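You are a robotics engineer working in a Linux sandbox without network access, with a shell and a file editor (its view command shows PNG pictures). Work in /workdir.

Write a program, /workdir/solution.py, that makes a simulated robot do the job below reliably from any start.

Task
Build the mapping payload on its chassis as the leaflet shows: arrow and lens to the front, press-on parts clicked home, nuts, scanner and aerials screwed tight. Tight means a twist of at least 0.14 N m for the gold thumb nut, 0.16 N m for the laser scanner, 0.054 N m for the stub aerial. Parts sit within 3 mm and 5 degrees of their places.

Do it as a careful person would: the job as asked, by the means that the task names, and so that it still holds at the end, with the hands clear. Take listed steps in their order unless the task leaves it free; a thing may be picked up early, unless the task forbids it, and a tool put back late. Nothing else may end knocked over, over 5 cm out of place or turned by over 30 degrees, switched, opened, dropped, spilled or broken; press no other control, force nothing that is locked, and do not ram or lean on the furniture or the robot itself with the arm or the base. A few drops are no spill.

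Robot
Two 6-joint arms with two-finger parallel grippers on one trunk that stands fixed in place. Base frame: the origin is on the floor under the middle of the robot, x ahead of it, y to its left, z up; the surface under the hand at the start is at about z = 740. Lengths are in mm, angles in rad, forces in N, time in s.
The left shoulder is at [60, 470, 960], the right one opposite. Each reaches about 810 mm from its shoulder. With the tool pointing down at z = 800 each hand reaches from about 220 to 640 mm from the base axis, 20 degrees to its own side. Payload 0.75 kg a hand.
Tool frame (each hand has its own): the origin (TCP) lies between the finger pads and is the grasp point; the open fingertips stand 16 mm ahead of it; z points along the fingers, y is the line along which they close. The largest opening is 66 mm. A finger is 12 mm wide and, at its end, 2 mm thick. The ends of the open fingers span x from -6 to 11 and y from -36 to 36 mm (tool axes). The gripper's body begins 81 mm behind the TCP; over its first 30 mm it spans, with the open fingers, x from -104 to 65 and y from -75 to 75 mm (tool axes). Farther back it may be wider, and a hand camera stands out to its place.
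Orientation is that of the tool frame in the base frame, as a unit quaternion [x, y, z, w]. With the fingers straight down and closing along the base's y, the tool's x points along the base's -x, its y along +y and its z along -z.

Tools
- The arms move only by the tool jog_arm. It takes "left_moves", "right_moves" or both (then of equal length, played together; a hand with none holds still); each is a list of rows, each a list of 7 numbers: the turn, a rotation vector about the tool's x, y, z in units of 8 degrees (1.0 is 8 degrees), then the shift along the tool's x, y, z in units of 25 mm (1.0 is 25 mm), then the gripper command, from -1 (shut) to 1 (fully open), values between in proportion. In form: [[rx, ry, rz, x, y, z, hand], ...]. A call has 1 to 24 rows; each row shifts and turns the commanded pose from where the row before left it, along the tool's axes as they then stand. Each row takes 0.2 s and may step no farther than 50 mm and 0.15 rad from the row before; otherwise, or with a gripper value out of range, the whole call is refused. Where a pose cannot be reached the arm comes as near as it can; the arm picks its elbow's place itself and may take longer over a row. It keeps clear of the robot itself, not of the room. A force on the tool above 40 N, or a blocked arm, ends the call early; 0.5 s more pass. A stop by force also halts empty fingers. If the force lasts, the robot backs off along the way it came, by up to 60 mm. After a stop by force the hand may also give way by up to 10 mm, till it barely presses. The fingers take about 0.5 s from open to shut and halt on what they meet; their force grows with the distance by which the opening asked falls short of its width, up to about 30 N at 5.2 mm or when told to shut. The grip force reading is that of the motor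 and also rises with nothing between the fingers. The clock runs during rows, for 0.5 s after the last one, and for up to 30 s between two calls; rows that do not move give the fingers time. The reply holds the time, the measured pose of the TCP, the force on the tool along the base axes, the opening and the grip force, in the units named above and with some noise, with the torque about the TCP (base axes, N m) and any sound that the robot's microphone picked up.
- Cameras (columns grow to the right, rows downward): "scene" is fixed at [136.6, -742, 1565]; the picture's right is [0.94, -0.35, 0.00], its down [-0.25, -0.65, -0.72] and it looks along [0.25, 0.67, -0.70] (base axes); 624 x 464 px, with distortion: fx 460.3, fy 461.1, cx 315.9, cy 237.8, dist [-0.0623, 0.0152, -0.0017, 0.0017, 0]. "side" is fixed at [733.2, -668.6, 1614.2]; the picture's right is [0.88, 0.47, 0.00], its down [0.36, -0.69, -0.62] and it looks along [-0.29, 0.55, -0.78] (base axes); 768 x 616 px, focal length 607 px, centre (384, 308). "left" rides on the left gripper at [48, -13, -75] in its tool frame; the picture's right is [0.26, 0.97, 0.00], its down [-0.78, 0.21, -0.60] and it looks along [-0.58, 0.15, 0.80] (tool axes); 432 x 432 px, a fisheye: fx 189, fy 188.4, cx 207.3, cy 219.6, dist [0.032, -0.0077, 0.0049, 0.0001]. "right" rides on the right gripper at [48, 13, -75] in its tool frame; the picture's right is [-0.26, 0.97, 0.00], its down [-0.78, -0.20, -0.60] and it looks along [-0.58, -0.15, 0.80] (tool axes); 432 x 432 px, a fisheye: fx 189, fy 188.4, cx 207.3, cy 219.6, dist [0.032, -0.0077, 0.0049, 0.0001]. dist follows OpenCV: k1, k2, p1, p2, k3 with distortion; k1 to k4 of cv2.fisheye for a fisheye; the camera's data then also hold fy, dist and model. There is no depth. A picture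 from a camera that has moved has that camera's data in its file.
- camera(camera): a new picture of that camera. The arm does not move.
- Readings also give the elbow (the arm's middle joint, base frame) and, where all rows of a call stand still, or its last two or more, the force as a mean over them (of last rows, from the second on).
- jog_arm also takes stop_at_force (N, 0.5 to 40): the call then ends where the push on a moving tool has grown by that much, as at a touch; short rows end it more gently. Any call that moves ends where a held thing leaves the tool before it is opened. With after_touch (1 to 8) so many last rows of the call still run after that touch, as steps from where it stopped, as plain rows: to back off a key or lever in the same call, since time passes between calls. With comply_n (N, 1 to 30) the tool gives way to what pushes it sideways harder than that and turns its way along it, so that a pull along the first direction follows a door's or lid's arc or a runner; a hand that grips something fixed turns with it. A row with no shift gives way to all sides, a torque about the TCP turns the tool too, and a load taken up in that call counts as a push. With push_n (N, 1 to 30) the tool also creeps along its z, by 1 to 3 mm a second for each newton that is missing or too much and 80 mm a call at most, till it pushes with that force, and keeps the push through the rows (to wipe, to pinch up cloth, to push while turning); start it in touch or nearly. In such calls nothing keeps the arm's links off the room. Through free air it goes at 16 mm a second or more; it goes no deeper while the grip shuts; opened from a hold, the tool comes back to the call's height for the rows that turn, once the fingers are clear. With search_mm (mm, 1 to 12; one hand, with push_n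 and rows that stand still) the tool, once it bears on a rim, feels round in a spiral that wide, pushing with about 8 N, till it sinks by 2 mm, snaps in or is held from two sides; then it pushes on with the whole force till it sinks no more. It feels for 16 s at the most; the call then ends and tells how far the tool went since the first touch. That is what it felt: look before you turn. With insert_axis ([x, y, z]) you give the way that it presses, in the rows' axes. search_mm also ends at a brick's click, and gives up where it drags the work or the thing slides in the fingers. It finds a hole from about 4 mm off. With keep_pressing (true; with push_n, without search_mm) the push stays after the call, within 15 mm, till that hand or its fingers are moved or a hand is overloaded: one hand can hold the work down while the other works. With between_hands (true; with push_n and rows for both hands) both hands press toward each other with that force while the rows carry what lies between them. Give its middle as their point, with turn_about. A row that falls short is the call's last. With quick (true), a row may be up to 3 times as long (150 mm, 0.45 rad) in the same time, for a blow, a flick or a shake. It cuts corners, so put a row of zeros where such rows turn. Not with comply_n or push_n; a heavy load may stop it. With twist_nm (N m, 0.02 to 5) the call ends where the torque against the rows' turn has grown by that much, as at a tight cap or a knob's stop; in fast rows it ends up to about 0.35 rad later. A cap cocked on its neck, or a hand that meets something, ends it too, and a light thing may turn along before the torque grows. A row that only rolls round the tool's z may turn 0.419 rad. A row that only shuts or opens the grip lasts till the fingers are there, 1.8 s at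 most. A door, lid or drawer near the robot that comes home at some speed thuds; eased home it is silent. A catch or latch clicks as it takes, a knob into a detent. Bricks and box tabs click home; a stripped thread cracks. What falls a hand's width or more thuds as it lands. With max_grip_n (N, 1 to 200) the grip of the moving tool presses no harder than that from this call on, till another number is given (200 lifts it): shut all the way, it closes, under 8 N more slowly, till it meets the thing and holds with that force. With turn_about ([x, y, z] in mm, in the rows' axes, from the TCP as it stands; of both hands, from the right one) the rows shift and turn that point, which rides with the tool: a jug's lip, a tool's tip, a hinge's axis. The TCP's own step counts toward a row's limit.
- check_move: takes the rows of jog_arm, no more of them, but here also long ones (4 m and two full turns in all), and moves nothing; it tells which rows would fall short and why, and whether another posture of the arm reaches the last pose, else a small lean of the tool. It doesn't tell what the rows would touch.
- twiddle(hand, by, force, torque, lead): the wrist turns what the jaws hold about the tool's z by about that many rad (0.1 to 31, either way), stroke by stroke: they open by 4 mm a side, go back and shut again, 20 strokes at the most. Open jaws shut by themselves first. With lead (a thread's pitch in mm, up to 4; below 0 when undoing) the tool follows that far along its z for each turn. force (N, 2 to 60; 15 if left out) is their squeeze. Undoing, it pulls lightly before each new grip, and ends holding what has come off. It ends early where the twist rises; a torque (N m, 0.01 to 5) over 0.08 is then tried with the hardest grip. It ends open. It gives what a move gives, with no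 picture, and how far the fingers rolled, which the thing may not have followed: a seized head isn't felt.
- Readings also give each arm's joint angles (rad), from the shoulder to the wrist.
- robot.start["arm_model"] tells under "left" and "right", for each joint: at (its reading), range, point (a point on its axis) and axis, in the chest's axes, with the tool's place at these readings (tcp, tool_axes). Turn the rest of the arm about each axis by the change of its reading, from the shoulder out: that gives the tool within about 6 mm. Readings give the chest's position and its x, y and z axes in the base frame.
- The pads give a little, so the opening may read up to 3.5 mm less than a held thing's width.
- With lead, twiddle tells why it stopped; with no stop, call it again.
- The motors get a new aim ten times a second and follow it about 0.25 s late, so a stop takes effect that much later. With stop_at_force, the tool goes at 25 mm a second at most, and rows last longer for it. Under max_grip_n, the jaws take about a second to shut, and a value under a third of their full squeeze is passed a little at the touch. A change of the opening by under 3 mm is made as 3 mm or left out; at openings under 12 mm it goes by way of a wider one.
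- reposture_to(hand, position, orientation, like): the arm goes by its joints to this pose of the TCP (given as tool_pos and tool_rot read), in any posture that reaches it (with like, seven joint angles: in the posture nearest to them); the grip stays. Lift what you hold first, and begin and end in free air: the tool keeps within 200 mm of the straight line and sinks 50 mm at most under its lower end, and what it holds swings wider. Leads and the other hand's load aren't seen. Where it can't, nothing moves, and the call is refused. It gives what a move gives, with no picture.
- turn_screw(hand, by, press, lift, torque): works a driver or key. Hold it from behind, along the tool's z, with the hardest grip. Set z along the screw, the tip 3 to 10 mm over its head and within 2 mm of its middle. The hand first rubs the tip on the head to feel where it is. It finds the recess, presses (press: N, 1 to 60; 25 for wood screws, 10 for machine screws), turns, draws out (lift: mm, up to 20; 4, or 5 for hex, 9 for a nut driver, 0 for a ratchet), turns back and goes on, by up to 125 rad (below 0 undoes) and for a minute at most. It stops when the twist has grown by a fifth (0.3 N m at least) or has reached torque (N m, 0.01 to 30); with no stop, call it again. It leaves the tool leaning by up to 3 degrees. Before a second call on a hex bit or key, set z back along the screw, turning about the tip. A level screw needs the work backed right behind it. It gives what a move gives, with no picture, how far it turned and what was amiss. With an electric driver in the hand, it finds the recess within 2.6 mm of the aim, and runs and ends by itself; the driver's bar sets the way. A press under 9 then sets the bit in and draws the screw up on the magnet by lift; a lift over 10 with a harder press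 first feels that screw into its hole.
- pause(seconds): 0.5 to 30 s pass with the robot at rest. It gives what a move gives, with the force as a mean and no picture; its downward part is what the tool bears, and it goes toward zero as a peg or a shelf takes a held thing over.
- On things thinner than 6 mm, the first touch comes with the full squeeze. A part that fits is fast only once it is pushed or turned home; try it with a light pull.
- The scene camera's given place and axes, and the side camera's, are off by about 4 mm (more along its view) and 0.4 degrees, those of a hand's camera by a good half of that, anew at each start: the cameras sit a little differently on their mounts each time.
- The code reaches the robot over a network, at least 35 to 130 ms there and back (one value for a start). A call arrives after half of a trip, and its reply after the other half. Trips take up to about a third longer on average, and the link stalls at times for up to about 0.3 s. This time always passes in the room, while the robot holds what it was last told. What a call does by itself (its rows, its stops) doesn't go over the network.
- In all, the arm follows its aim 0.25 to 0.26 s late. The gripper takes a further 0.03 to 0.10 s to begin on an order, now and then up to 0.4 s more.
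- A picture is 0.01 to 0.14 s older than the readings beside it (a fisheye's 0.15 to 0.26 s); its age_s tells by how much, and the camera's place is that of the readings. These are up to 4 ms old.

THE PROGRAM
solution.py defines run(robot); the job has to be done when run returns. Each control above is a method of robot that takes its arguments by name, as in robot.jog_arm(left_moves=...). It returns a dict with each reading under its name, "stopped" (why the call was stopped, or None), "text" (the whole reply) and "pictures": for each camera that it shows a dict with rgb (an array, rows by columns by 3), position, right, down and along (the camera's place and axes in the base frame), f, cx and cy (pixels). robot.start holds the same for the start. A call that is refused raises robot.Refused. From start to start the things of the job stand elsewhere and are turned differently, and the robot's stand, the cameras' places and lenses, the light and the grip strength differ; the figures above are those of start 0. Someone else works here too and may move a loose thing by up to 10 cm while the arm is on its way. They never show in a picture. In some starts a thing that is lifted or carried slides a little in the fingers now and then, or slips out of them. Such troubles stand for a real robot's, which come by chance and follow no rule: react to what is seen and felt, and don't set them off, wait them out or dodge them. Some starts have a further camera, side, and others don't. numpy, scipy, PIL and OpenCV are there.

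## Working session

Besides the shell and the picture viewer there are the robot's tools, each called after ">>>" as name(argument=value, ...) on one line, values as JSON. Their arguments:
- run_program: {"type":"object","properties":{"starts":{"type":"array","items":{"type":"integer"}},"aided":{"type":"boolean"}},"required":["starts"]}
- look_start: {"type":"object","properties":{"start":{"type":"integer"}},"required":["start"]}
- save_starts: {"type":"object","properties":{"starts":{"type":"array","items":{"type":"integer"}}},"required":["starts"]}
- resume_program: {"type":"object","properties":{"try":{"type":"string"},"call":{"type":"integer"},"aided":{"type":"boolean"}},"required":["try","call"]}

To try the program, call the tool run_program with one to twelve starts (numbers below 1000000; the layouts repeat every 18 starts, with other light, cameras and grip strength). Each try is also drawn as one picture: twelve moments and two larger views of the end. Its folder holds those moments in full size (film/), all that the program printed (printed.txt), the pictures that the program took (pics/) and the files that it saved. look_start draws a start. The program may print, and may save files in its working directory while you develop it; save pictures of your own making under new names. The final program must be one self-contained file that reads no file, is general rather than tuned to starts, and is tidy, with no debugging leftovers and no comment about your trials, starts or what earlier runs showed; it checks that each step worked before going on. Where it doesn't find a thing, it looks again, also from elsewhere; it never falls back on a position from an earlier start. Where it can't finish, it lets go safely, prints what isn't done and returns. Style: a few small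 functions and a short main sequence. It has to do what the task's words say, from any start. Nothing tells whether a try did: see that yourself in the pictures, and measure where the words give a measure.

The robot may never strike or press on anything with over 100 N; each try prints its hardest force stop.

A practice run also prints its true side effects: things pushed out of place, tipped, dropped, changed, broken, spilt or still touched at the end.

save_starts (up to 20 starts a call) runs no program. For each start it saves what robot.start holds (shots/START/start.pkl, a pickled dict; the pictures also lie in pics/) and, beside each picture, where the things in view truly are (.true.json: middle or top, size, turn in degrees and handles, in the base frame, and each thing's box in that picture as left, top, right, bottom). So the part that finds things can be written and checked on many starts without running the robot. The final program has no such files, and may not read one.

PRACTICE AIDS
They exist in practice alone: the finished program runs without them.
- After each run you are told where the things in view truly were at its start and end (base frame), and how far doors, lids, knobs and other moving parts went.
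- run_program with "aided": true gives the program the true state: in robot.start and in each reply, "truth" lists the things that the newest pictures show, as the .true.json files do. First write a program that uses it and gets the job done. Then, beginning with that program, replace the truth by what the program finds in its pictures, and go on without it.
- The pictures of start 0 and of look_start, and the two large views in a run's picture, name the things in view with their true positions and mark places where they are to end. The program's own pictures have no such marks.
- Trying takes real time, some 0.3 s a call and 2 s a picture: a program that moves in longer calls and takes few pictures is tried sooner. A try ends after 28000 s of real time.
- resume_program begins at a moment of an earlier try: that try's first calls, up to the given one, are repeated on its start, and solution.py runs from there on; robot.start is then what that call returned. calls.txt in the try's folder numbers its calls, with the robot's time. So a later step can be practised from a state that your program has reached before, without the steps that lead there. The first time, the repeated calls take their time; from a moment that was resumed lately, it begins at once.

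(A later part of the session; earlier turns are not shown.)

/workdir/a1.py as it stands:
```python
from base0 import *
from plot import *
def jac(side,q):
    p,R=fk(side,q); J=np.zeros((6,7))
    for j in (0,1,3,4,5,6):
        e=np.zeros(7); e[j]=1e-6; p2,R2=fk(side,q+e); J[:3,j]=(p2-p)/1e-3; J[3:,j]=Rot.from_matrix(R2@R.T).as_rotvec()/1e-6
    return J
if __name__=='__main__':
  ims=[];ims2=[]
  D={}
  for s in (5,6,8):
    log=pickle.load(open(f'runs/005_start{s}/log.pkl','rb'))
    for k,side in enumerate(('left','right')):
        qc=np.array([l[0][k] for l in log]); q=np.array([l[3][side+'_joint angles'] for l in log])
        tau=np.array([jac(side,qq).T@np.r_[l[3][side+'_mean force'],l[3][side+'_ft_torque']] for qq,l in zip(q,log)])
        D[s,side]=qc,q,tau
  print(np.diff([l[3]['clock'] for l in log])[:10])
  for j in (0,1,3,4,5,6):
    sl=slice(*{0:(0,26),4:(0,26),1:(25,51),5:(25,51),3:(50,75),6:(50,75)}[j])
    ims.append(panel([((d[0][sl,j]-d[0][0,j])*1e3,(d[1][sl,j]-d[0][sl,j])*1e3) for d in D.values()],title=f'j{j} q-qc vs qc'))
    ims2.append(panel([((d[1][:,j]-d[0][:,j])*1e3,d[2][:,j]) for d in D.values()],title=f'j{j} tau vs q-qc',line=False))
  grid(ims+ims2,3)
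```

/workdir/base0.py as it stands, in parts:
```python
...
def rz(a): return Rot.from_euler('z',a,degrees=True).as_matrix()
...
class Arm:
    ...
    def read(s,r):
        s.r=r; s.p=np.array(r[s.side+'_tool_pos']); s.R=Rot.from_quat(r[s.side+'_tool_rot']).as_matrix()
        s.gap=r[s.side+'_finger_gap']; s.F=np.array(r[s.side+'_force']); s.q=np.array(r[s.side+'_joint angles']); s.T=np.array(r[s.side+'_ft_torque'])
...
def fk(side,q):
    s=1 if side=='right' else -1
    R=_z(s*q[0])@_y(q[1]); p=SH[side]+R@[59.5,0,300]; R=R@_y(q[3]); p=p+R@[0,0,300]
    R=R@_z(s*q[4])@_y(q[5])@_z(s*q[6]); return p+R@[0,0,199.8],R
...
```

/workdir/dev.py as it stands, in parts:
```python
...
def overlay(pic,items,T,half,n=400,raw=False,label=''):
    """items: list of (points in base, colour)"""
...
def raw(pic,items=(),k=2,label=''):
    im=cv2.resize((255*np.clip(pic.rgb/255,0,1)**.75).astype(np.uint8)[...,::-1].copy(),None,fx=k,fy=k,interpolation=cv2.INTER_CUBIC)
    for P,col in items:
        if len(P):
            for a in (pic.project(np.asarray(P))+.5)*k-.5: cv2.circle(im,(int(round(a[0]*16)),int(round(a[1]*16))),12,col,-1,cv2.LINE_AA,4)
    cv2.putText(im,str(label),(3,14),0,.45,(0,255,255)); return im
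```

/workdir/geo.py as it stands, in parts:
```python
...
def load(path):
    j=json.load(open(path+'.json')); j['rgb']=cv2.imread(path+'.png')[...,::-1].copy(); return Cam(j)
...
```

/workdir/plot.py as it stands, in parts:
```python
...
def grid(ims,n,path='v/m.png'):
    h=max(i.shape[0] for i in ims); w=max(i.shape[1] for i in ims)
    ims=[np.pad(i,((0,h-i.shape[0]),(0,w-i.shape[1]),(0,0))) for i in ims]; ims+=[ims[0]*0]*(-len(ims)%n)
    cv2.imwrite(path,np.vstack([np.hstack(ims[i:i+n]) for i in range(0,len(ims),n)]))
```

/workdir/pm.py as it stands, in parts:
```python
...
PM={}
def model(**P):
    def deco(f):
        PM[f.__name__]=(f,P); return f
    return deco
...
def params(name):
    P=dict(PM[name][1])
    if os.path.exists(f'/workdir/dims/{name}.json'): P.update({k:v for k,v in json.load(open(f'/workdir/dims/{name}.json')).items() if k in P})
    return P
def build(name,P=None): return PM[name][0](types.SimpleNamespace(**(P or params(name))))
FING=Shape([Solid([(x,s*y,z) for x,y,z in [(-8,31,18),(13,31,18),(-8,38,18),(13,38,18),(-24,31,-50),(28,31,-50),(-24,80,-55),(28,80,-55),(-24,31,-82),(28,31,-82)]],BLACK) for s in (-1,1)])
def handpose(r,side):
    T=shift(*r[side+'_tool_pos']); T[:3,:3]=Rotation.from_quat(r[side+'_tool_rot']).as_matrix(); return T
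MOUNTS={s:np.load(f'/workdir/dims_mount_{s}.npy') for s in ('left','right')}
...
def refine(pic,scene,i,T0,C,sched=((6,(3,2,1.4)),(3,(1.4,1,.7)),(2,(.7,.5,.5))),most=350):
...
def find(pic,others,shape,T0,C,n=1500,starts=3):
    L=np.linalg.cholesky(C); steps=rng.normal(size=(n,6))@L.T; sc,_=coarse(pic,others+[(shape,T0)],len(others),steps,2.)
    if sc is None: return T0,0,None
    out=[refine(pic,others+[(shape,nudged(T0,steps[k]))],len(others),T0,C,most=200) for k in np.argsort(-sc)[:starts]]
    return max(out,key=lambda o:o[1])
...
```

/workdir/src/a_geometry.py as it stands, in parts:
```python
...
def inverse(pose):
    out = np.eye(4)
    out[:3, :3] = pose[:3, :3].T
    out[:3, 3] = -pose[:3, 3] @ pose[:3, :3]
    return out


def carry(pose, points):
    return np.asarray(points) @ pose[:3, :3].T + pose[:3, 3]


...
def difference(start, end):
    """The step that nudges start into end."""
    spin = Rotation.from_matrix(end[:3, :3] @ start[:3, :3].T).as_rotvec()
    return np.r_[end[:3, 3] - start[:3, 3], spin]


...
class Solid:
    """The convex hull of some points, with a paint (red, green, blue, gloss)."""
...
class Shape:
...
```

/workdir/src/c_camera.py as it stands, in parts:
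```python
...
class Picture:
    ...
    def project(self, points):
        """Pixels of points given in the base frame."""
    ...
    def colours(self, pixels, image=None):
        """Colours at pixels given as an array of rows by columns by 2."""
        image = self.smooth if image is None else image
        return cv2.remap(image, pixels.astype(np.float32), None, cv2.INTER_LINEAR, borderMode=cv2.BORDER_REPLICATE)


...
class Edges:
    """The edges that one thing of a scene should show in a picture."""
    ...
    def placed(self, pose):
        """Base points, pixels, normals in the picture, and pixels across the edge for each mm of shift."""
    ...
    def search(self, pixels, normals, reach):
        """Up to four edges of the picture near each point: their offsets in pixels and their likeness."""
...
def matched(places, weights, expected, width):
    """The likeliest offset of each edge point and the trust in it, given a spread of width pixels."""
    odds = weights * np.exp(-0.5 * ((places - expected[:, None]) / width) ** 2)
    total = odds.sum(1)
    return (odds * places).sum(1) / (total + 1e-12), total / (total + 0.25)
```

```bash
cd /workdir; cat > a3.py <<'EOF'
from base0 import *
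from a1 import jac
np.set_printoptions(precision=1)
log,pics,own=pickle.load(open('runs/009_start17/log.pkl','rb')); side='right'; J=[0,1,3,4,5,6]
print(log[0]['r']['text'][:900])
for l in log:
    r=l['r']; q=np.array(r[side+'_joint angles']); p=np.array(r[side+'_tool_pos']); qc=l['qc']
    tau=jac(side,q).T@np.r_[r[side+'_mean force'],r[side+'_ft_torque']]
    if l['tag'] in('step3','step5','dither2') and 0: continue
    print(l['tag'],' '.join('%3d'%x for x in ((q-qc)*1e3)[J].round()),'| %5.1f %5.1f %5.1f'%tuple(rz(-43.6)@(p-fk(side,qc)[0])),'|',' '.join('%.1f'%x for x in tau[[0,1,3,5]]))
EOF
python3 a3.py
```

```text
clock: 9.5
left_tool_pos: [247.6, 399.2, 996.6]
left_tool_rot: [0.173, 0.981, -0.018, 0.085]
left_force: [3.3, -2.0, 1.6]
left_mean force: [4.09, -2.2, 1.3]
left_ft_torque: [0.05, 0.17, 0.06]
left_finger_gap: 65.9
left_finger_force: 0.1
left_joint angles: [0.358, -0.637, 0.0, 2.353, 0.003, 1.255, 0.005]
left_elbow: [-61.9, 516.3, 1237.1]
right_tool_pos: [487.3, -61.0, 903.7]
right_tool_rot: [-0.359, 0.908, 0.083, 0.2]
right_force: [-7.3, -6.9, 0.2]
right_mean force: [-6.58, -7.14, 0.31]
right_ft_torque: [-0.11, 0.24, -0.02]
right_finger_gap: 65.9
right_finger_force: 0.0
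right_joint angles: [0.763, 0.607, 0.0, 1.26, 0.003, 0.838, 0.005]
right_elbow: [218.9, -317.9, 1172.1]
right joints allow a turn about the tool's z of: [2.967, -2.967]
chest position: [-0.0, -0.1, 960.2]
chest axes: [[1.0, 0.0, 0.0], [0.0, 1.0, 0.0], [0.0, 0.0, 1.0]]
zero   1 -14  12   3   2   5 |  -2.6   1.1   3.7 | -0.4 0.6 2.7 2.0
zero   1 -14  10   3   2   5 |  -2.4   1.2   3.8 | -0.2 0.4 2.4 1.8
zero   1 -14  10   3   2   5 |  -2.2   1.2   3.8 | -0.4 0.3 2.3 1.7
zero   1 -12  10   3   2   5 |  -1.9   1.3   4.0 | -0.0 0.6 2.6 1.9
zero   1 -12   9   3   2   5 |  -1.7   1.4   4.0 | -0.2 0.3 2.2 1.7
zero   1 -12   9   3   2   2 |  -1.7   1.4   4.3 | -0.2 0.1 1.8 1.3
zero   1 -12   7   3   2  -2 |  -1.5   1.4   4.4 | 0.1 0.7 2.8 1.8
zero   1 -12   7   3   2  -2 |  -1.3   1.5   4.5 | 0.2 0.8 2.7 1.7
tiny   1 -12   5   3   2  -2 |  -1.2   1.5   4.6 | 0.0 0.5 2.3 1.5
tiny   1 -10   5   3   2  -2 |  -1.0   1.5   4.6 | -0.1 0.4 2.1 1.4
tiny   1 -10   5   3   2  -2 |  -0.7   1.7   4.4 | 0.2 0.3 1.8 1.2
tiny   1 -10   3   3   2  -2 |  -0.7   1.6   4.4 | 0.2 0.1 1.6 1.1
tiny   1 -10   3   3   2  -2 |  -0.6   1.7   4.4 | 0.2 0.1 1.4 1.0
tiny   1 -10   3   3   2  -2 |  -0.5   1.6   4.3 | 0.0 -0.1 1.3 0.9
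tiny   1  -8   3   3   2  -2 |  -0.5   1.7   4.3 | 0.0 0.0 1.2 0.8
tiny   1  -8   2   3   4  -2 |  -0.5   1.7   4.2 | 0.1 -0.1 1.0 0.7
tiny   1  -8   2   3   4  -2 |  -0.5   1.7   4.1 | 0.1 -0.2 0.9 0.7
tiny   1  -8   2   3   4  -2 |  -0.3   1.7   4.0 | 0.1 -0.0 0.9 0.7
tiny   1  -8   2   5   4  -2 |  -0.3   1.7   3.9 | 0.1 -0.2 0.7 0.5
tiny   1  -8   2   5   4  -2 |  -0.5   1.5   4.0 | 0.1 -0.2 0.7 0.6
small   1  -7   2   5   4  -2 |  -0.5   1.5   3.9 | 0.0 -0.3 0.6 0.5
small   1  -7   2   5   4  -2 |  -0.5   1.5   3.8 | -0.0 -0.2 0.6 0.5
small   1  -7   2   5   4  -3 |  -0.4   1.5   3.7 | 0.2 0.1 1.5 1.1
small   1  -7   0   5   4  -3 |  -0.2   1.5   3.7 | -0.1 0.3 1.6 1.0
small   1  -7   0   5   4  -3 |  -0.2   1.4   3.7 | 0.1 0.1 1.3 0.9
small   1  -7   0   5   4  -5 |  -0.2   1.3   3.5 | 0.3 -0.5 0.0 0.2
small   1  -5   0   5   4  -5 |  -0.1   1.1   3.2 | 0.4 -0.5 -0.0 0.1
small   1  -5   0   5   4  -5 |  -0.2   1.1   3.0 | 0.1 -0.8 -0.5 -0.1
small   1  -5   2   5   4  -5 |  -0.3   1.0   2.8 | 0.1 -0.8 -0.7 -0.2
small   1  -5   0   5   4  -5 |  -0.2   0.9   2.7 | 0.2 0.5 1.6 1.0
small  -1  -5   2   5   4  -5 |  -0.2   0.9   2.6 | 0.2 -0.9 -0.9 -0.3
small  -1  -5   0   5   4  -5 |  -0.2   0.9   2.5 | 0.0 0.2 1.1 0.7
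back   2  -7  -7   9  -2  -3 |   2.3   2.7   7.0 | 0.1 -1.5 -1.0 -0.4
back   1 -12  -5  10   0  -5 |   2.2   1.9   9.1 | 0.2 -1.4 -1.2 -0.6
back   2 -15  -4  10   0  -3 |   1.8   2.7  10.5 | 0.1 -1.4 -1.1 -0.5
back   2 -15   3   0  -5  10 |   0.9   2.0   8.5 | 0.0 -1.5 -1.1 -0.3
back   2 -15   2   9  -5  -3 |   1.6   2.7   9.1 | 0.2 -1.4 -1.3 -0.6
back   2 -10  -7   7   0   0 |   2.6   3.0   8.7 | 0.1 -1.5 -1.0 -0.4
back   2  -8  -5   7  -7  -2 |   3.3   3.1   8.3 | 0.2 -1.3 -1.1 -0.5
back   1  -8  -7   9  -3   5 |   2.9   1.8   7.8 | 0.2 -1.4 -1.3 -0.6
back   4 -12  -4   2  -3   9 |   2.3   3.2   8.7 | 0.2 -1.3 -1.1 -0.4
back   4 -12   0   5  -9   5 |   2.6   3.2   8.0 | -0.2 -1.1 -1.1 -0.6
back   1 -12  -5  10  -3  -2 |   3.0   2.3   9.0 | 0.1 -1.3 -0.9 -0.4
back  -1 -12  -2  12  -3  -7 |   2.2   0.8   8.9 | 0.4 -1.2 -0.9 -0.3
dither  -1   6   3   3   0   0 |  -1.3  -0.1  -4.7 | 0.1 1.2 1.7 0.7
dither  -3   6   2  10   2  -2 |  -0.7   0.4  -3.7 | 0.1 -0.5 -1.5 -0.9
dither  -1   6  -2   7   5   0 |  -0.7   1.2  -2.9 | 0.4 0.3 0.1 -0.1
dither  -5   6  12  10 -10  -7 |  -1.8  -0.4  -6.8 | 0.1 1.1 1.3 0.6
dither  -3   6   5   5   0  -3 |  -1.5  -1.2  -5.1 | -0.5 0.9 0.9 0.4
dither  -1   6  12   2  -5   2 |  -2.6  -0.6  -7.4 | 0.2 0.2 -0.6 -0.4
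dither  -3   6   9   7  -3  -2 |  -2.0  -0.8  -5.7 | -0.1 0.4 0.1 -0.0
dither  -3   6  17   5 -12  -5 |  -2.7  -1.1  -7.8 | -0.0 0.9 0.1 -0.3
dither  -5   4  14   7  -2  -5 |  -3.2  -1.2  -7.0 | 0.2 1.2 1.3 0.6
dither  -5   4  14   9  -9  -5 |  -2.1  -1.5  -6.1 | -0.0 1.2 1.2 0.4
dither  -6   4  12   3  -9  -5 |  -1.8  -3.0  -5.3 | -0.2 -0.3 -1.0 -0.6
dither  -6   2  16   5 -10  -7 |  -2.7  -2.4  -6.4 | -0.2 1.2 1.0 0.3
dither2  -5   4  17   3 -10  -3 |  -3.0  -1.7  -7.3 | -0.3 0.0 -1.1 -0.7
dither2  -5   0  17   7 -10  -5 |  -2.7  -1.3  -5.7 | 0.2 -0.5 -1.8 -1.1
dither2  -5  -5  26   5  -9  -5 |  -5.0  -1.8  -6.1 | -0.2 0.9 1.2 0.6
dither2  -3   4  23   7 -10  -3 |  -4.0  -0.5  -8.9 | 0.1 1.2 0.9 0.2
dither2  -5  -3  24   7 -10  -5 |  -4.4  -1.2  -5.7 | -0.2 0.2 -0.5 -0.4
dither2  -3   2  19   7 -10  -5 |  -2.9  -1.0  -6.6 | -0.0 -0.3 -2.0 -1.3
dither2  -3  -7  26   2 -10   2 |  -4.7  -1.3  -5.0 | -0.3 1.2 1.8 0.9
dither2  -5   0  21  10 -16  -9 |  -3.0  -1.3  -6.9 | 0.1 -0.2 -1.8 -1.2
step0  -5   0  30   3 -17   2 |  -4.6  -2.4  -9.2 | -0.3 0.8 0.2 -0.3
step0  -5   0  30   2 -17   2 |  -4.5  -2.1  -8.8 | -0.3 1.1 0.4 -0.2
step0  -4  -1  28   0 -17   5 |  -4.6  -2.0  -8.5 | -0.3 1.1 0.5 -0.1
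step0  -4  -1  30  -2 -17   7 |  -4.6  -2.1  -8.5 | -0.1 -0.1 -1.4 -1.0
step0  -6  -1  28   5 -14   2 |  -5.0  -2.1  -8.5 | 0.1 1.4 1.4 0.4
step0  -6  -1  28   5 -12   0 |  -4.9  -2.4  -7.9 | -0.1 1.2 0.8 0.1
step0  -6  -1  28   5 -12   0 |  -5.1  -2.3  -7.8 | -0.1 1.3 1.1 0.3
step0  -7  -1  26   5 -12  -2 |  -4.9  -2.7  -7.5 | -0.4 1.3 1.1 0.4
step0  -5  -3  26   3 -12  -2 |  -4.6  -2.2  -7.2 | -0.4 0.9 0.6 0.1
step0  -5  -3  26   3 -12   0 |  -4.6  -2.3  -6.9 | -0.2 0.9 0.9 0.3
step0  -6  -3  26   2 -10   3 |  -4.6  -2.6  -6.7 | -0.3 1.2 1.2 0.5
step0  -4  -3  24   0 -10   7 |  -4.3  -2.6  -6.3 | -0.2 0.9 1.0 0.4
step1  -3 -23  24   3 -12   2 |  -2.6  -0.6   5.9 | -0.0 -0.2 1.5 1.2
step1  -3 -25  24   3 -14   2 |  -2.3  -0.6   7.0 | -0.0 -1.5 -1.2 -0.3
step1  -3 -23  24   5 -10   2 |  -3.2  -0.3   6.1 | 0.2 0.5 2.5 1.5
step1  -3 -25  23   7 -10   0 |  -3.0  -0.4   7.2 | 0.2 -0.2 1.0 0.8
step1  -3 -27  23   7 -10   0 |  -3.0  -0.4   8.0 | 0.4 -0.9 0.1 0.4
step1  -3 -27  24   7 -12   0 |  -2.3  -0.4   8.8 | 0.2 -1.2 -0.5 0.2
step1  -3 -26  24   2 -14   2 |  -2.3  -1.1   7.8 | -0.1 -0.9 0.2 0.4
step1  -3 -24  23   5 -12   2 |  -2.5  -0.7   6.6 | 0.3 0.2 1.9 1.2
step1  -3 -25  23   5 -12   2 |  -2.3  -0.7   7.6 | 0.1 -0.5 0.7 0.6
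step1  -3 -25  23   5 -12   2 |  -2.5  -0.8   7.2 | 0.2 -1.2 -0.3 0.2
step1  -3 -25  24   5 -16   2 |  -2.1  -0.8   7.9 | 0.3 -1.5 -1.2 -0.2
step1  -3 -24  24   7 -14   2 |  -2.2  -0.5   6.6 | 0.3 -0.2 1.2 0.8
step3  -3   0  19   5 -14   0 |  -2.8  -1.2  -5.9 | 0.0 -0.3 -1.8 -1.2
step3  -3  -1  22   5 -14   0 |  -3.5  -1.2  -6.7 | -0.1 -0.5 -2.4 -1.5
step3  -3  -1  27   3 -17   2 |  -4.1  -1.2  -7.5 | -0.2 -0.6 -2.4 -1.4
step3  -3  -1  25   9 -17   0 |  -3.6  -0.6  -6.7 | 0.1 0.1 -1.3 -1.0
step3  -3  -1  23   2 -16   3 |  -3.6  -1.4  -6.2 | -0.1 0.3 -0.6 -0.7
step3  -3  -1  21   2 -14   3 |  -3.1  -1.4  -5.4 | -0.0 0.5 -0.6 -0.7
step3  -3  -3  24   2 -14   3 |  -3.9  -1.3  -6.2 | 0.0 -0.4 -2.0 -1.3
step3  -3  -3  24   2 -16   3 |  -3.5  -1.2  -5.5 | -0.2 -0.1 -1.2 -0.8
step3  -3  -3  20   2  -9   3 |  -3.8  -1.5  -5.2 | 0.1 0.9 0.7 0.1
step3  -3  -3  18   2  -9   3 |  -3.3  -1.5  -4.1 | -0.0 0.8 0.6 0.1
step3  -3  -3  16   2  -9   3 |  -2.7  -1.5  -3.4 | -0.1 -0.2 -1.5 -0.9
step3  -3  -3  20   2 -12   3 |  -3.1  -1.3  -4.0 | -0.1 -0.9 -2.3 -1.3
step5  -3  -3  30   0 -18   5 |  -4.5  -1.6  -6.9 | 0.0 1.3 1.3 0.4
step5  -3  -5  30   3 -20   5 |  -4.0  -1.2  -6.4 | 0.3 1.0 0.7 0.1
step5  -3  -5  30   3 -22   5 |  -3.5  -1.2  -6.0 | 0.1 1.0 0.6 0.0
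step5  -3  -5  30   3 -24   5 |  -3.2  -1.2  -5.6 | -0.1 0.8 0.3 -0.1
step5  -3  -5  28   9 -15  -5 |  -4.6  -0.4  -6.1 | 0.2 1.5 1.7 0.7
step5  -3  -5  28   9 -17  -5 |  -4.1  -0.4  -5.6 | 0.2 1.0 0.9 0.3
step5  -3  -5  28   9 -19  -7 |  -3.7  -0.4  -5.3 | 0.1 0.2 -0.6 -0.5
step5  -5  -5  28   9 -21  -7 |  -3.4  -0.6  -5.1 | 0.2 -0.1 -1.3 -0.8
step5  -5  -5  28  10 -14  -7 |  -4.4  -0.7  -5.4 | 0.2 1.6 2.2 1.0
step5  -5  -7  28  10 -16  -7 |  -3.9  -0.8  -4.9 | 0.2 0.9 0.8 0.3
step5  -5  -7  26  10 -18  -7 |  -3.5  -0.8  -4.6 | 0.0 0.7 0.5 0.1
step5  -5  -7  28  10 -20  -7 |  -3.1  -0.9  -4.4 | 0.2 -0.1 -1.2 -0.8
```

```bash
cd /workdir; cat > g1.py <<'EOF'
from pm import *
log,pics,own=pickle.load(open('runs/009_start17/log.pkl','rb'))
ims=[]
for i,l in enumerate(pics):
    pic=Picture(l['pic']); H=handpose(l['r'],'right')
    if i%2==0: ims.append(overlay(pic,[(carry(H,[[0,0,0],[0,36,16],[0,-36,16],[0,0,-81]]),(0,255,255))],carry(H,[0,0,-35]),95,500,label=i))
grid(ims,3)
EOF
python3 g1.py
```

```text
(no output)
```

View /workdir/v/m.png

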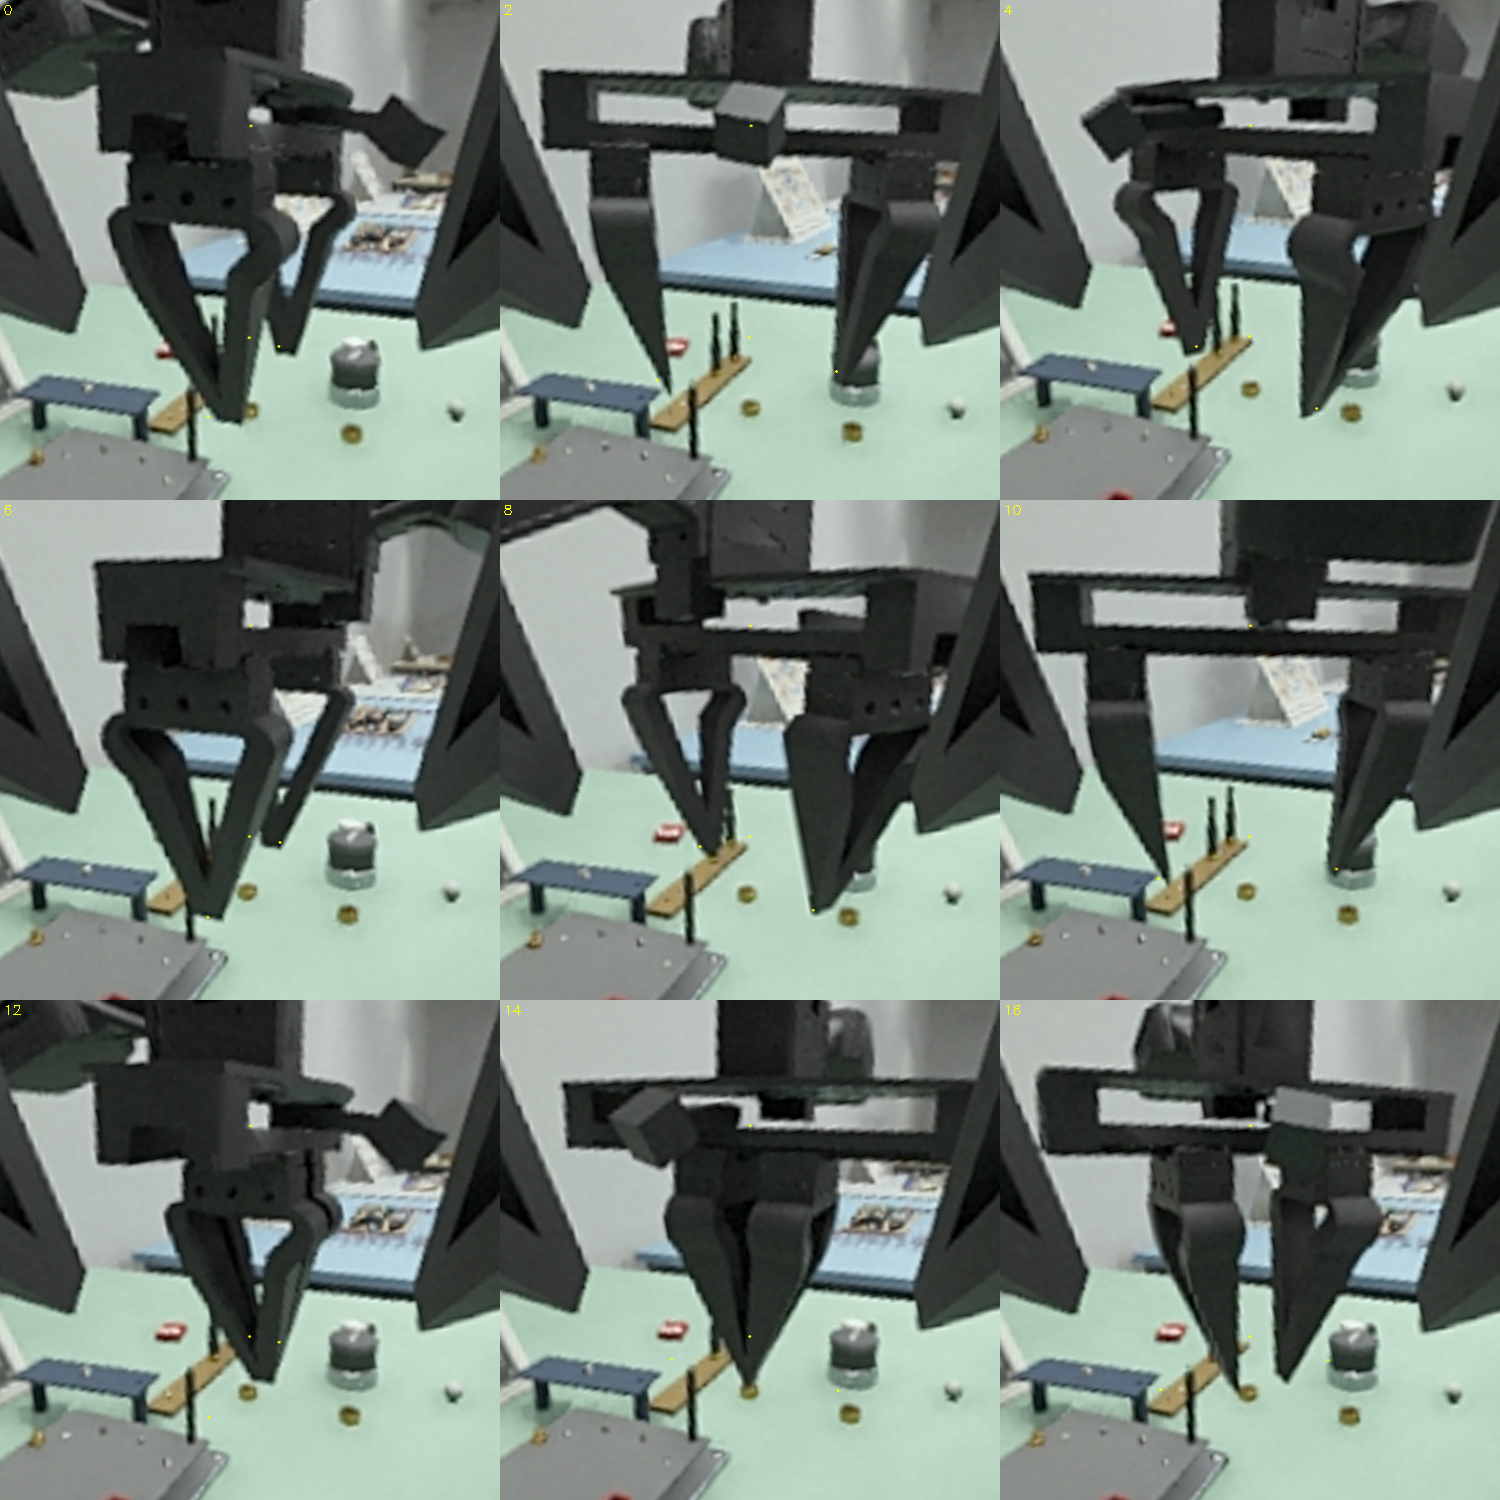

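```bash
cd /workdir; cat > g2.py <<'EOF'
from pm import *
log,pics,own=pickle.load(open('runs/009_start17/log.pkl','rb'))
ims=[]
for i in (0,4,8,1):
    l=own[i]; pic=Picture(l['pic']); s=l['side']; H=handpose(l['r'],s); g=l['r'][s+'_finger_gap']; print(g)
    pic.rgb=255*(pic.rgb/255)**.7
    ims.append(raw(pic,[(carry(H,[[0,0,0]]+[[x,y*g/2,z] for x in (-6,6) for y in(-1,1) for z in (16,0,-16)]),(0,255,255))],k=2,label=i))
grid(ims,2)
EOF
python3 g2.py
```

```text
65.9
33.0
0.0
65.9
```

View /workdir/v/m.png

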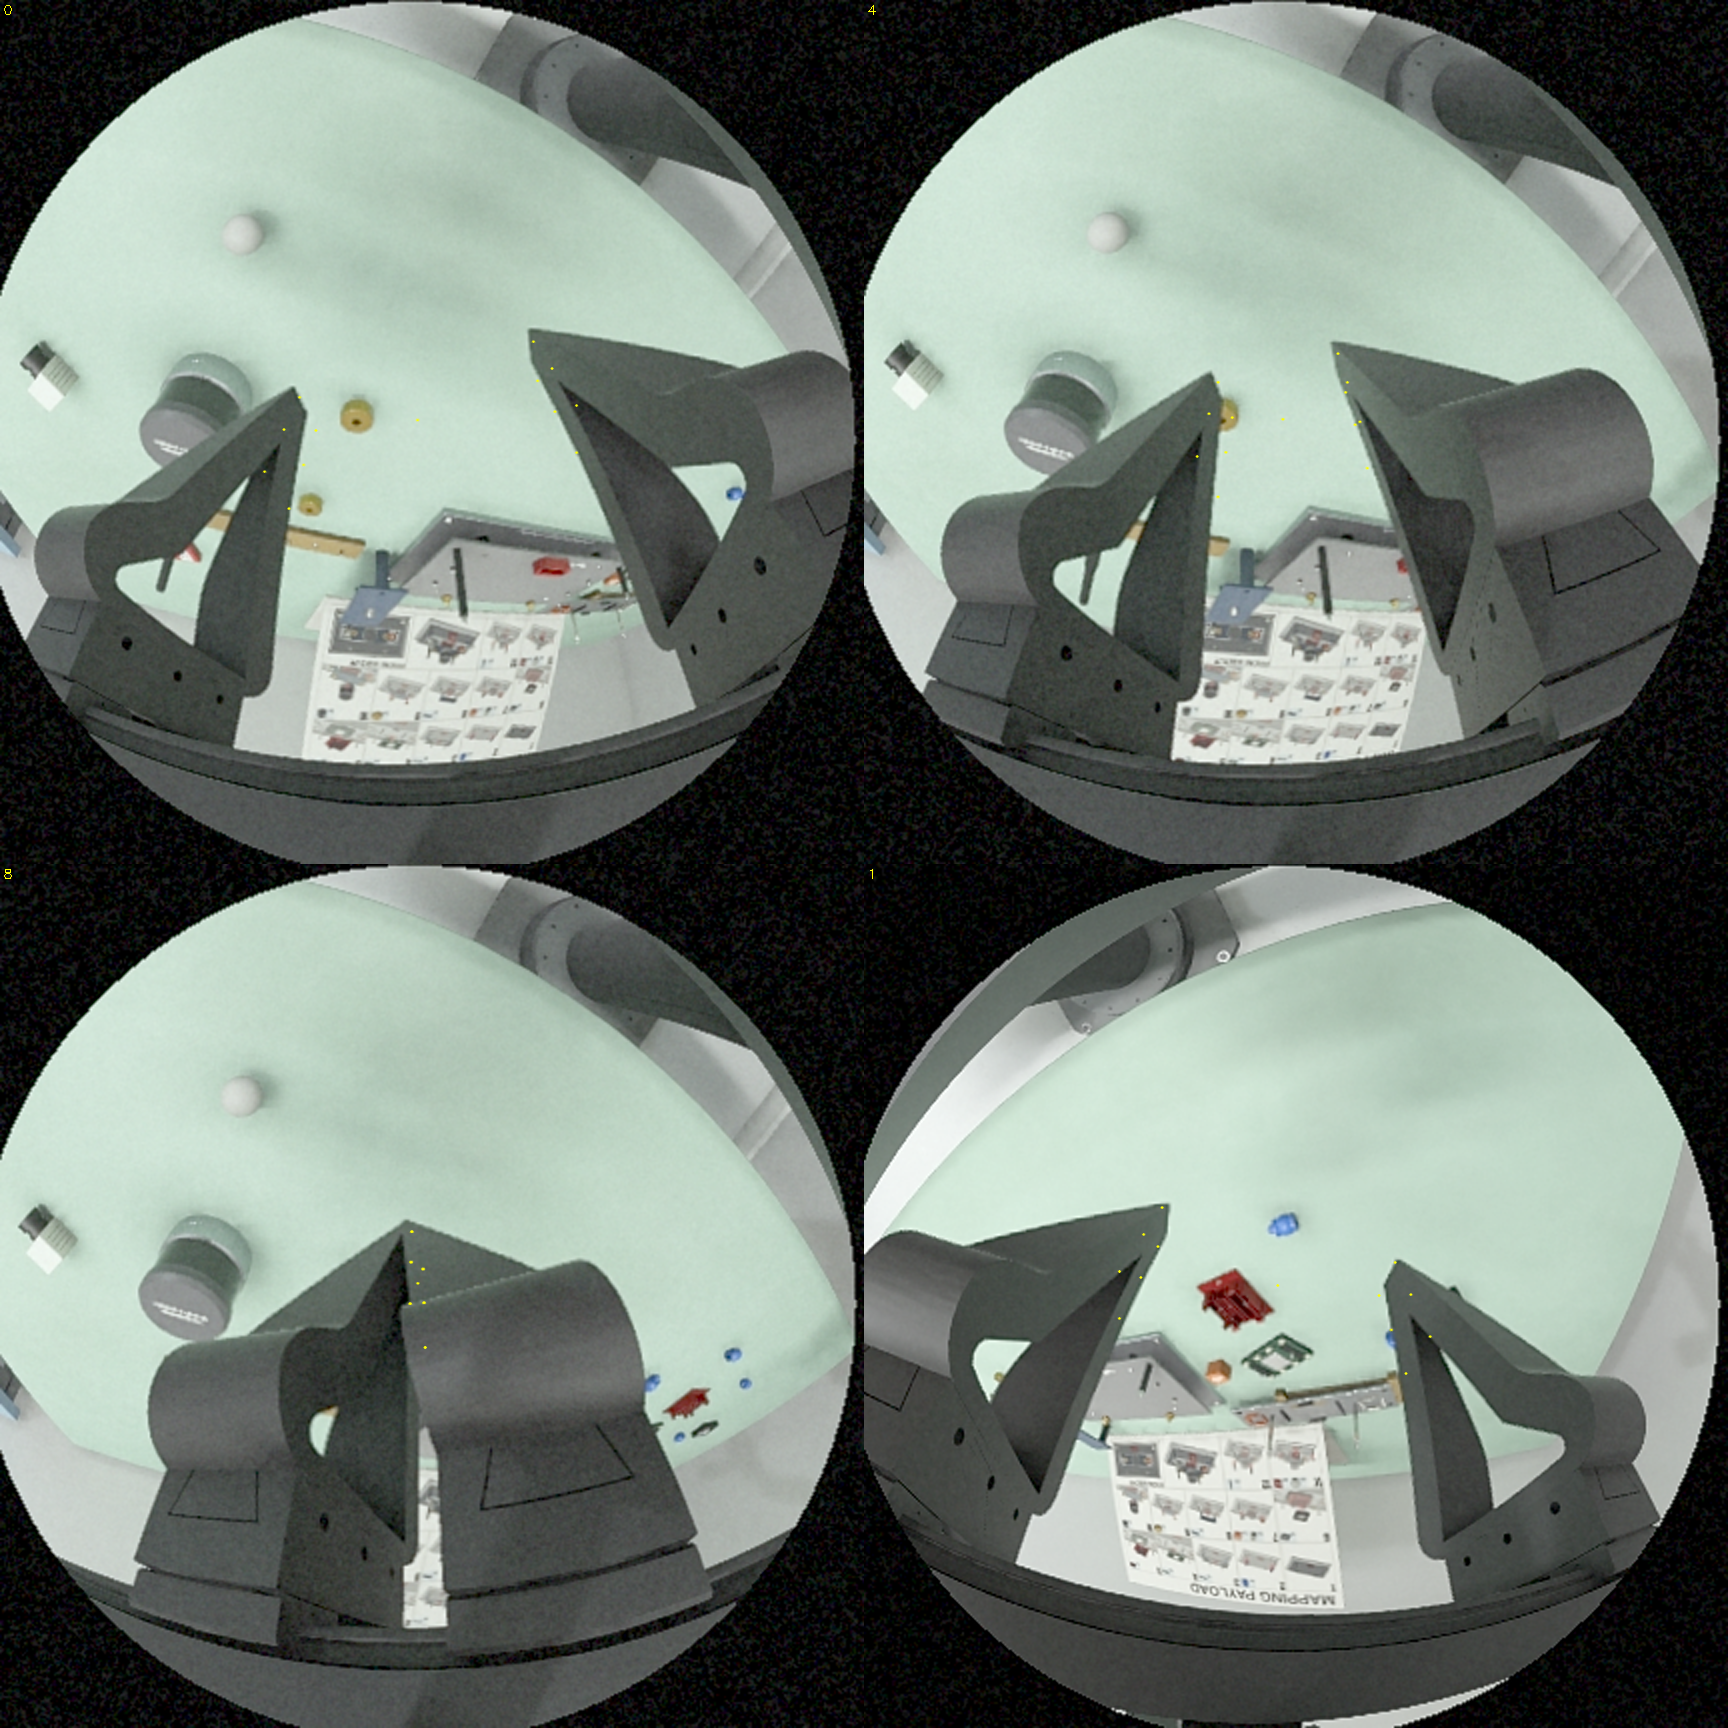

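```bash
cd /workdir; cat > g3.py <<'EOF'
from pm import *
import pm
DARK=(42,45,42,.4)
@model(gap=66,zt=16,t0=-3,t1=5,zb=-43,b0=-27,zk=-24,xk=21,kx=25,kz=-44,kr=8,sl=.04,i0=0,th0=1.5,z1=-24,th1=18,th2=21,bw=6.5,zv=-2,xv=1,z2=-49,z3=-68,c0=-24,c1=27,rz0=-70,rx1=22)
def hand(p):
    S=[]
    def slab(pts,s):
        out=[]
        for x,z in pts:
            o=p.th0+(p.th1-p.th0)*(p.zt-z)/(p.zt-p.z1) if z>=p.z1-1e-6 else p.th1+(p.th2-p.th1)*(p.z1-z)/(p.z1+45)
            out+=[(x,s*(p.gap/2+p.i0+p.sl*(p.zt-z)),z),(x,s*(p.gap/2+o),z)]
        return Solid(out,DARK)
    xa=p.t0+(p.b0-p.t0)*(p.zt-p.z1)/(p.zt-p.zb); xi=p.xv+(p.b0+p.bw-p.xv)*(p.zv-p.z1)/(p.zv-p.zb)
    for s in (-1,1):
        S+=[slab([(p.t0,p.zt),(p.t1,p.zt),(p.xv,p.zv),(xi,p.z1),(xa,p.z1)],s),slab([(xi,p.z1),(xa,p.z1),(p.b0,p.zb),(p.b0+p.bw,p.zb),(p.b0+2,p.z2),(p.b0+p.bw,p.z2)],s),
            slab([(p.t0,p.zt),(p.t1,p.zt),(p.xk,p.z1),(p.xk-p.bw,p.z1),(p.xv,p.zv)],s),
            slab([(p.xk,p.z1),(p.xk-p.bw,p.z1)]+[(p.kx+p.kr*np.cos(a),p.kz+p.kr*np.sin(a)) for a in np.radians(np.arange(-90,46,22.5))],s),
            slab([(p.c0,p.z2),(p.c1,p.z2),(p.c0,p.z3),(p.c1,p.z3)],s)]
    return Shape(S,box((-25,p.rx1),170,(p.rz0-22,p.rz0),DARK))
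log,pics,own=pickle.load(open('runs/009_start17/log.pkl','rb')); obs=[]
for l in pics:
    pic=Picture(l['pic']); obs.append(dict(pic=pic,others=[(FING,handpose(l['r'],'left'))],T0=handpose(l['r'],'right'),gap=l['r']['right_finger_gap'],C=np.diag([6,6,6,.03,.03,.03])**2,kind='far'))
for l in own:
    s=l['side']; pic=Picture(l['pic']); obs.append(dict(pic=pic,others=[],T0=pic.pose@inverse(MOUNTS[s]),gap=l['r'][s+'_finger_gap'],C=np.diag([3,3,3,.006,.006,.006])**2,kind='own'))
for k in range(18):
    st=pickle.load(open(f'shots/{k}/start.pkl','rb'))
    for s in ('left','right'):
        pic=Picture(st['pictures'][s]); obs.append(dict(pic=pic,others=[],T0=pic.pose@inverse(MOUNTS[s]),gap=66,C=np.diag([2,2,2,.005,.005,.005])**2,kind='start',side=s))
P=params('hand'); keys=[k for k in P if k not in('gap','zk')]; P0=dict(PM['hand'][1])
for o in obs:
    o['T'],o['q'],_=find(o['pic'],o['others'],build('hand',{**P,'gap':o['gap']}),o['T0'],o['C'],n=500,starts=2)
for it in range(int(sys.argv[1])):
    H=np.eye(len(keys))/9; b=np.array([P0[k]-P[k] for k in keys])/9; wd=max(.8,float(sys.argv[2])-.4*it); cache={}
    for o in obs:
        g=round(o['gap'])
        if g not in cache:
            sh=build('hand',{**P,'gap':g}); cache[g]=sh,np.stack([(build('hand',{**P,'gap':g,k:P[k]+.001}).points-sh.points)/.001 for k in keys],-1)
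        sh,dV=cache[g]; W=np.linalg.inv(o['C']); o['sh']=sh
        o['T'],o['q'],x=refine(o['pic'],o['others']+[(sh,o['T'])],len(o['others']),o['T0'],o['C'],sched=((int(2+2*wd),(max(wd,1.2),wd)),),most=600)
        e,J,r,t,g=x; ea=sh.edges[e.edge]; d=dV[ea[:,0]]*(1-e.along[:,None,None])+dV[ea[:,1]]*e.along[:,None,None]
        K=np.einsum('ij,ijk->ik',g@o['T'][:3,:3],d); k=t/wd**2/3*(.3 if o['kind']=='start' else 1); A=np.linalg.inv((J.T*k)@J+W); B=(K.T*k)@J
        H+=(K.T*k)@K-B@A@B.T; b+=(K.T*k)@r-B@A@((J.T*k)@r+W@difference(o['T'],o['T0']))
    d=np.linalg.solve(H,b)*1.3
    for k,v in zip(keys,d): P[k]=float(P[k]+np.clip(v,-1.5,1.5)*(1 if k!='sl' else .7))
json.dump(P,open('dims/hand.json','w')); print(' '.join(f'{k}={P[k]:.2f}' for k in keys))
for kind in ('far','own','start'): print(kind,np.median([o['q'] for o in obs if o['kind']==kind]))
D=np.array([(inverse(o['T0'])@o['T'])[:3,3] for o in obs if o['kind']=='start']); print(D[0::2].mean(0),D[1::2].mean(0),D.std(0))
print(np.array([(inverse(o['T0'])@o['T'])[:3,3] for o in obs if o['kind']=='own']))
ims=[]
for i in (0,2,14,18,22,24):
    o=obs[i]; e=Edges(o['pic'],o['others']+[(o['sh'],o['T'])],len(o['others']),900); Q,px,nn,g=e.placed(o['T']); s,t=matched(*e.search(px,nn,2),np.zeros(len(Q)),.8)
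    it=[(Q[t>.4],(0,255,255)),(Q[t<=.4],(255,0,255))]
    ims.append(overlay(o['pic'],it,carry(o['T'],[0,0,-35]),75,605) if i<18 else raw(o['pic'],it,k=1.4))
grid(ims,3)
EOF
time python3 g3.py 8 3
```

```text
zt=8.10 t0=-3.07 t1=6.37 zb=-51.34 b0=-22.85 xk=23.37 kx=28.17 kz=-55.72 kr=7.51 sl=0.03 i0=1.62 th0=-1.35 z1=-35.81 th1=17.84 th2=19.01 bw=7.90 zv=-13.54 xv=0.30 z2=-60.64 z3=-79.74 c0=-20.23 c1=29.31 rz0=-81.43 rx1=25.41
far 0.4053743248304803
own 0.2275094883202188
start 0.28747514295943966
[ 0.29  0.86 -1.9 ] [ 0.8  -0.64 -2.24] [1.51 2.07 1.75]
[[ 1.88  0.19 -2.56]
 [-1.12  0.49 -0.36]
 [ 2.97  0.47 -2.03]
 [-0.11  0.15 -2.42]
 [-4.34  2.33 -5.85]
 [-1.17  1.37 -1.09]
 [-5.31  1.47 -2.09]
 [-2.33  2.38 -3.25]
 [-0.7   0.35 -6.15]
 [-6.01 -0.38 -3.72]]
real	0m10.803s
user	0m10.154s
sys	0m0.593s
```

```bash
cd /workdir; cat > g4.py <<'EOF'
from pm import *
log,pics,own=pickle.load(open('runs/009_start17/log.pkl','rb'))
def plane(pic,H,f,us,vs):
    U,V=np.meshgrid(us,vs); return pic.colours(pic.project(carry(H,f(U,V))),pic.rgb)
def show(im,us,vs):
    im=(255*np.clip(im/255,0,1)**.5).astype(np.uint8)[...,::-1].copy()
    for u in range(-100,101,10):
        if us[0]<=u<=us[-1]: x=int(np.argmin(abs(us-u))); im[::3,x]=(0,0,255) if u==0 else (0,200,255); cv2.putText(im,str(u),(x+2,12),0,.4,(255,0,0))
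    for v in range(-150,101,10):
        if vs[0]<=v<=vs[-1]: y=int(np.argmin(abs(vs-v))); im[y,::3]=(0,0,255) if v==0 else (0,200,255); cv2.putText(im,str(v),(2,y-2),0,.4,(255,0,0))
    return im
us=np.arange(-40,45,1/6); vs=np.arange(-85,25,1/6); acc=[]
for k in range(18):
    st=pickle.load(open(f'shots/{k}/start.pkl','rb'))
    for s,sg in (('left',1),('right',-1)):
        pic=Picture(st['pictures'][s]); acc.append(plane(pic,pic.pose@inverse(MOUNTS[s]),lambda U,V:np.stack([U,0*U+sg*33.5,V],-1),us,vs))
ims=[show(np.median(acc,0),us,vs)]
l=pics[6]; ims.append(show(plane(Picture(l['pic']),handpose(l['r'],'right'),lambda U,V:np.stack([U,0*U-40,V],-1),us,vs),us,vs))
us=np.arange(-80,5,1/6)
for i in (2,10):
  l=pics[i]; H=handpose(l['r'],'right'); print(carry(inverse(H),l['pic']['position']))
l=pics[2]; us=np.arange(-5,80,1/6); ims.append(show(plane(Picture(l['pic']),handpose(l['r'],'right'),lambda U,V:np.stack([0*U+5,U,V],-1),us,vs),us,vs))
grid(ims,3)
EOF
python3 g4.py
```

```text
[199.44  27.82 -73.58]
[-199.11  -26.72  -81.39]
```

View /workdir/v/m.png

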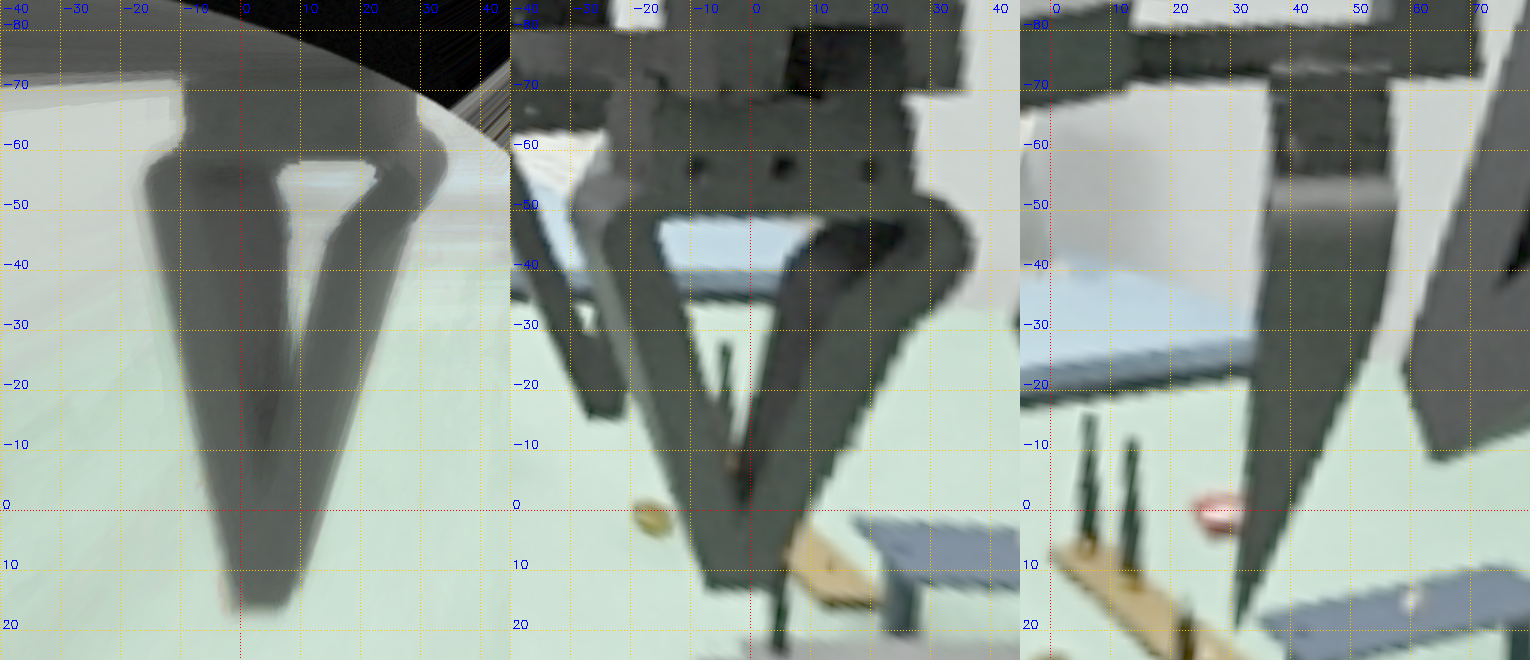

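```bash
cd /workdir; rm dims/hand.json; python3 - <<'EOF'
s=open('g3.py').read()
s=s.replace("gap=66,zt=16,t0=-3,t1=5,zb=-43,b0=-27,zk=-24,xk=21,kx=25,kz=-44,kr=8,sl=.04,i0=0,th0=1.5,z1=-24,th1=18,th2=21,bw=6.5,zv=-2,xv=1,z2=-49,z3=-68,c0=-24,c1=27,rz0=-70,rx1=22",
"gap=66,zt=16,t0=-2.5,t1=7.5,zb=-51,b0=-24,zk=-24,xk=22,kx=26,kz=-53,kr=7.5,sl=.085,i0=0,th0=.8,z1=-35,th1=22,th2=24.5,bw=7.5,zv=-5,xv=2,z2=-59,z3=-80,c0=-19,c1=27,rz0=-81,rx1=25")
s=s.replace("(p.z1+45)","(p.z1+60)").replace("not in('gap','zk')","not in('gap','zk','th0')").replace("for i in (0,2,14,18,22,24)","for i in (0,2,14,18,22,24)")
open('g3.py','w').write(s)
EOF
python3 g3.py 8 2
```

```text
zt=15.90 t0=-0.91 t1=8.57 zb=-53.13 b0=-24.78 xk=19.38 kx=24.40 kz=-49.04 kr=6.78 sl=0.09 i0=-0.52 z1=-33.16 th1=19.77 th2=23.99 bw=9.52 zv=-0.72 xv=2.02 z2=-54.73 z3=-74.80 c0=-17.70 c1=24.74 rz0=-75.31 rx1=24.60
far 0.4821455777958873
own 0.3365001449278958
start 0.3736962575149365
[0.76 0.13 0.17] [-0.23 -0.27 -0.17] [1.88 1.37 2.44]
[[-0.3   0.1   3.56]
 [-2.32  0.79 -1.04]
 [-0.46 -0.01  3.88]
 [-1.95  0.66 -1.92]
 [ 1.85  0.15 -3.24]
 [ 0.38 -0.78 -6.  ]
 [-1.36 -1.58  4.75]
 [ 0.15  0.1  -4.77]
 [-3.2  -1.    9.1 ]
 [-4.99  1.57  6.75]]
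```

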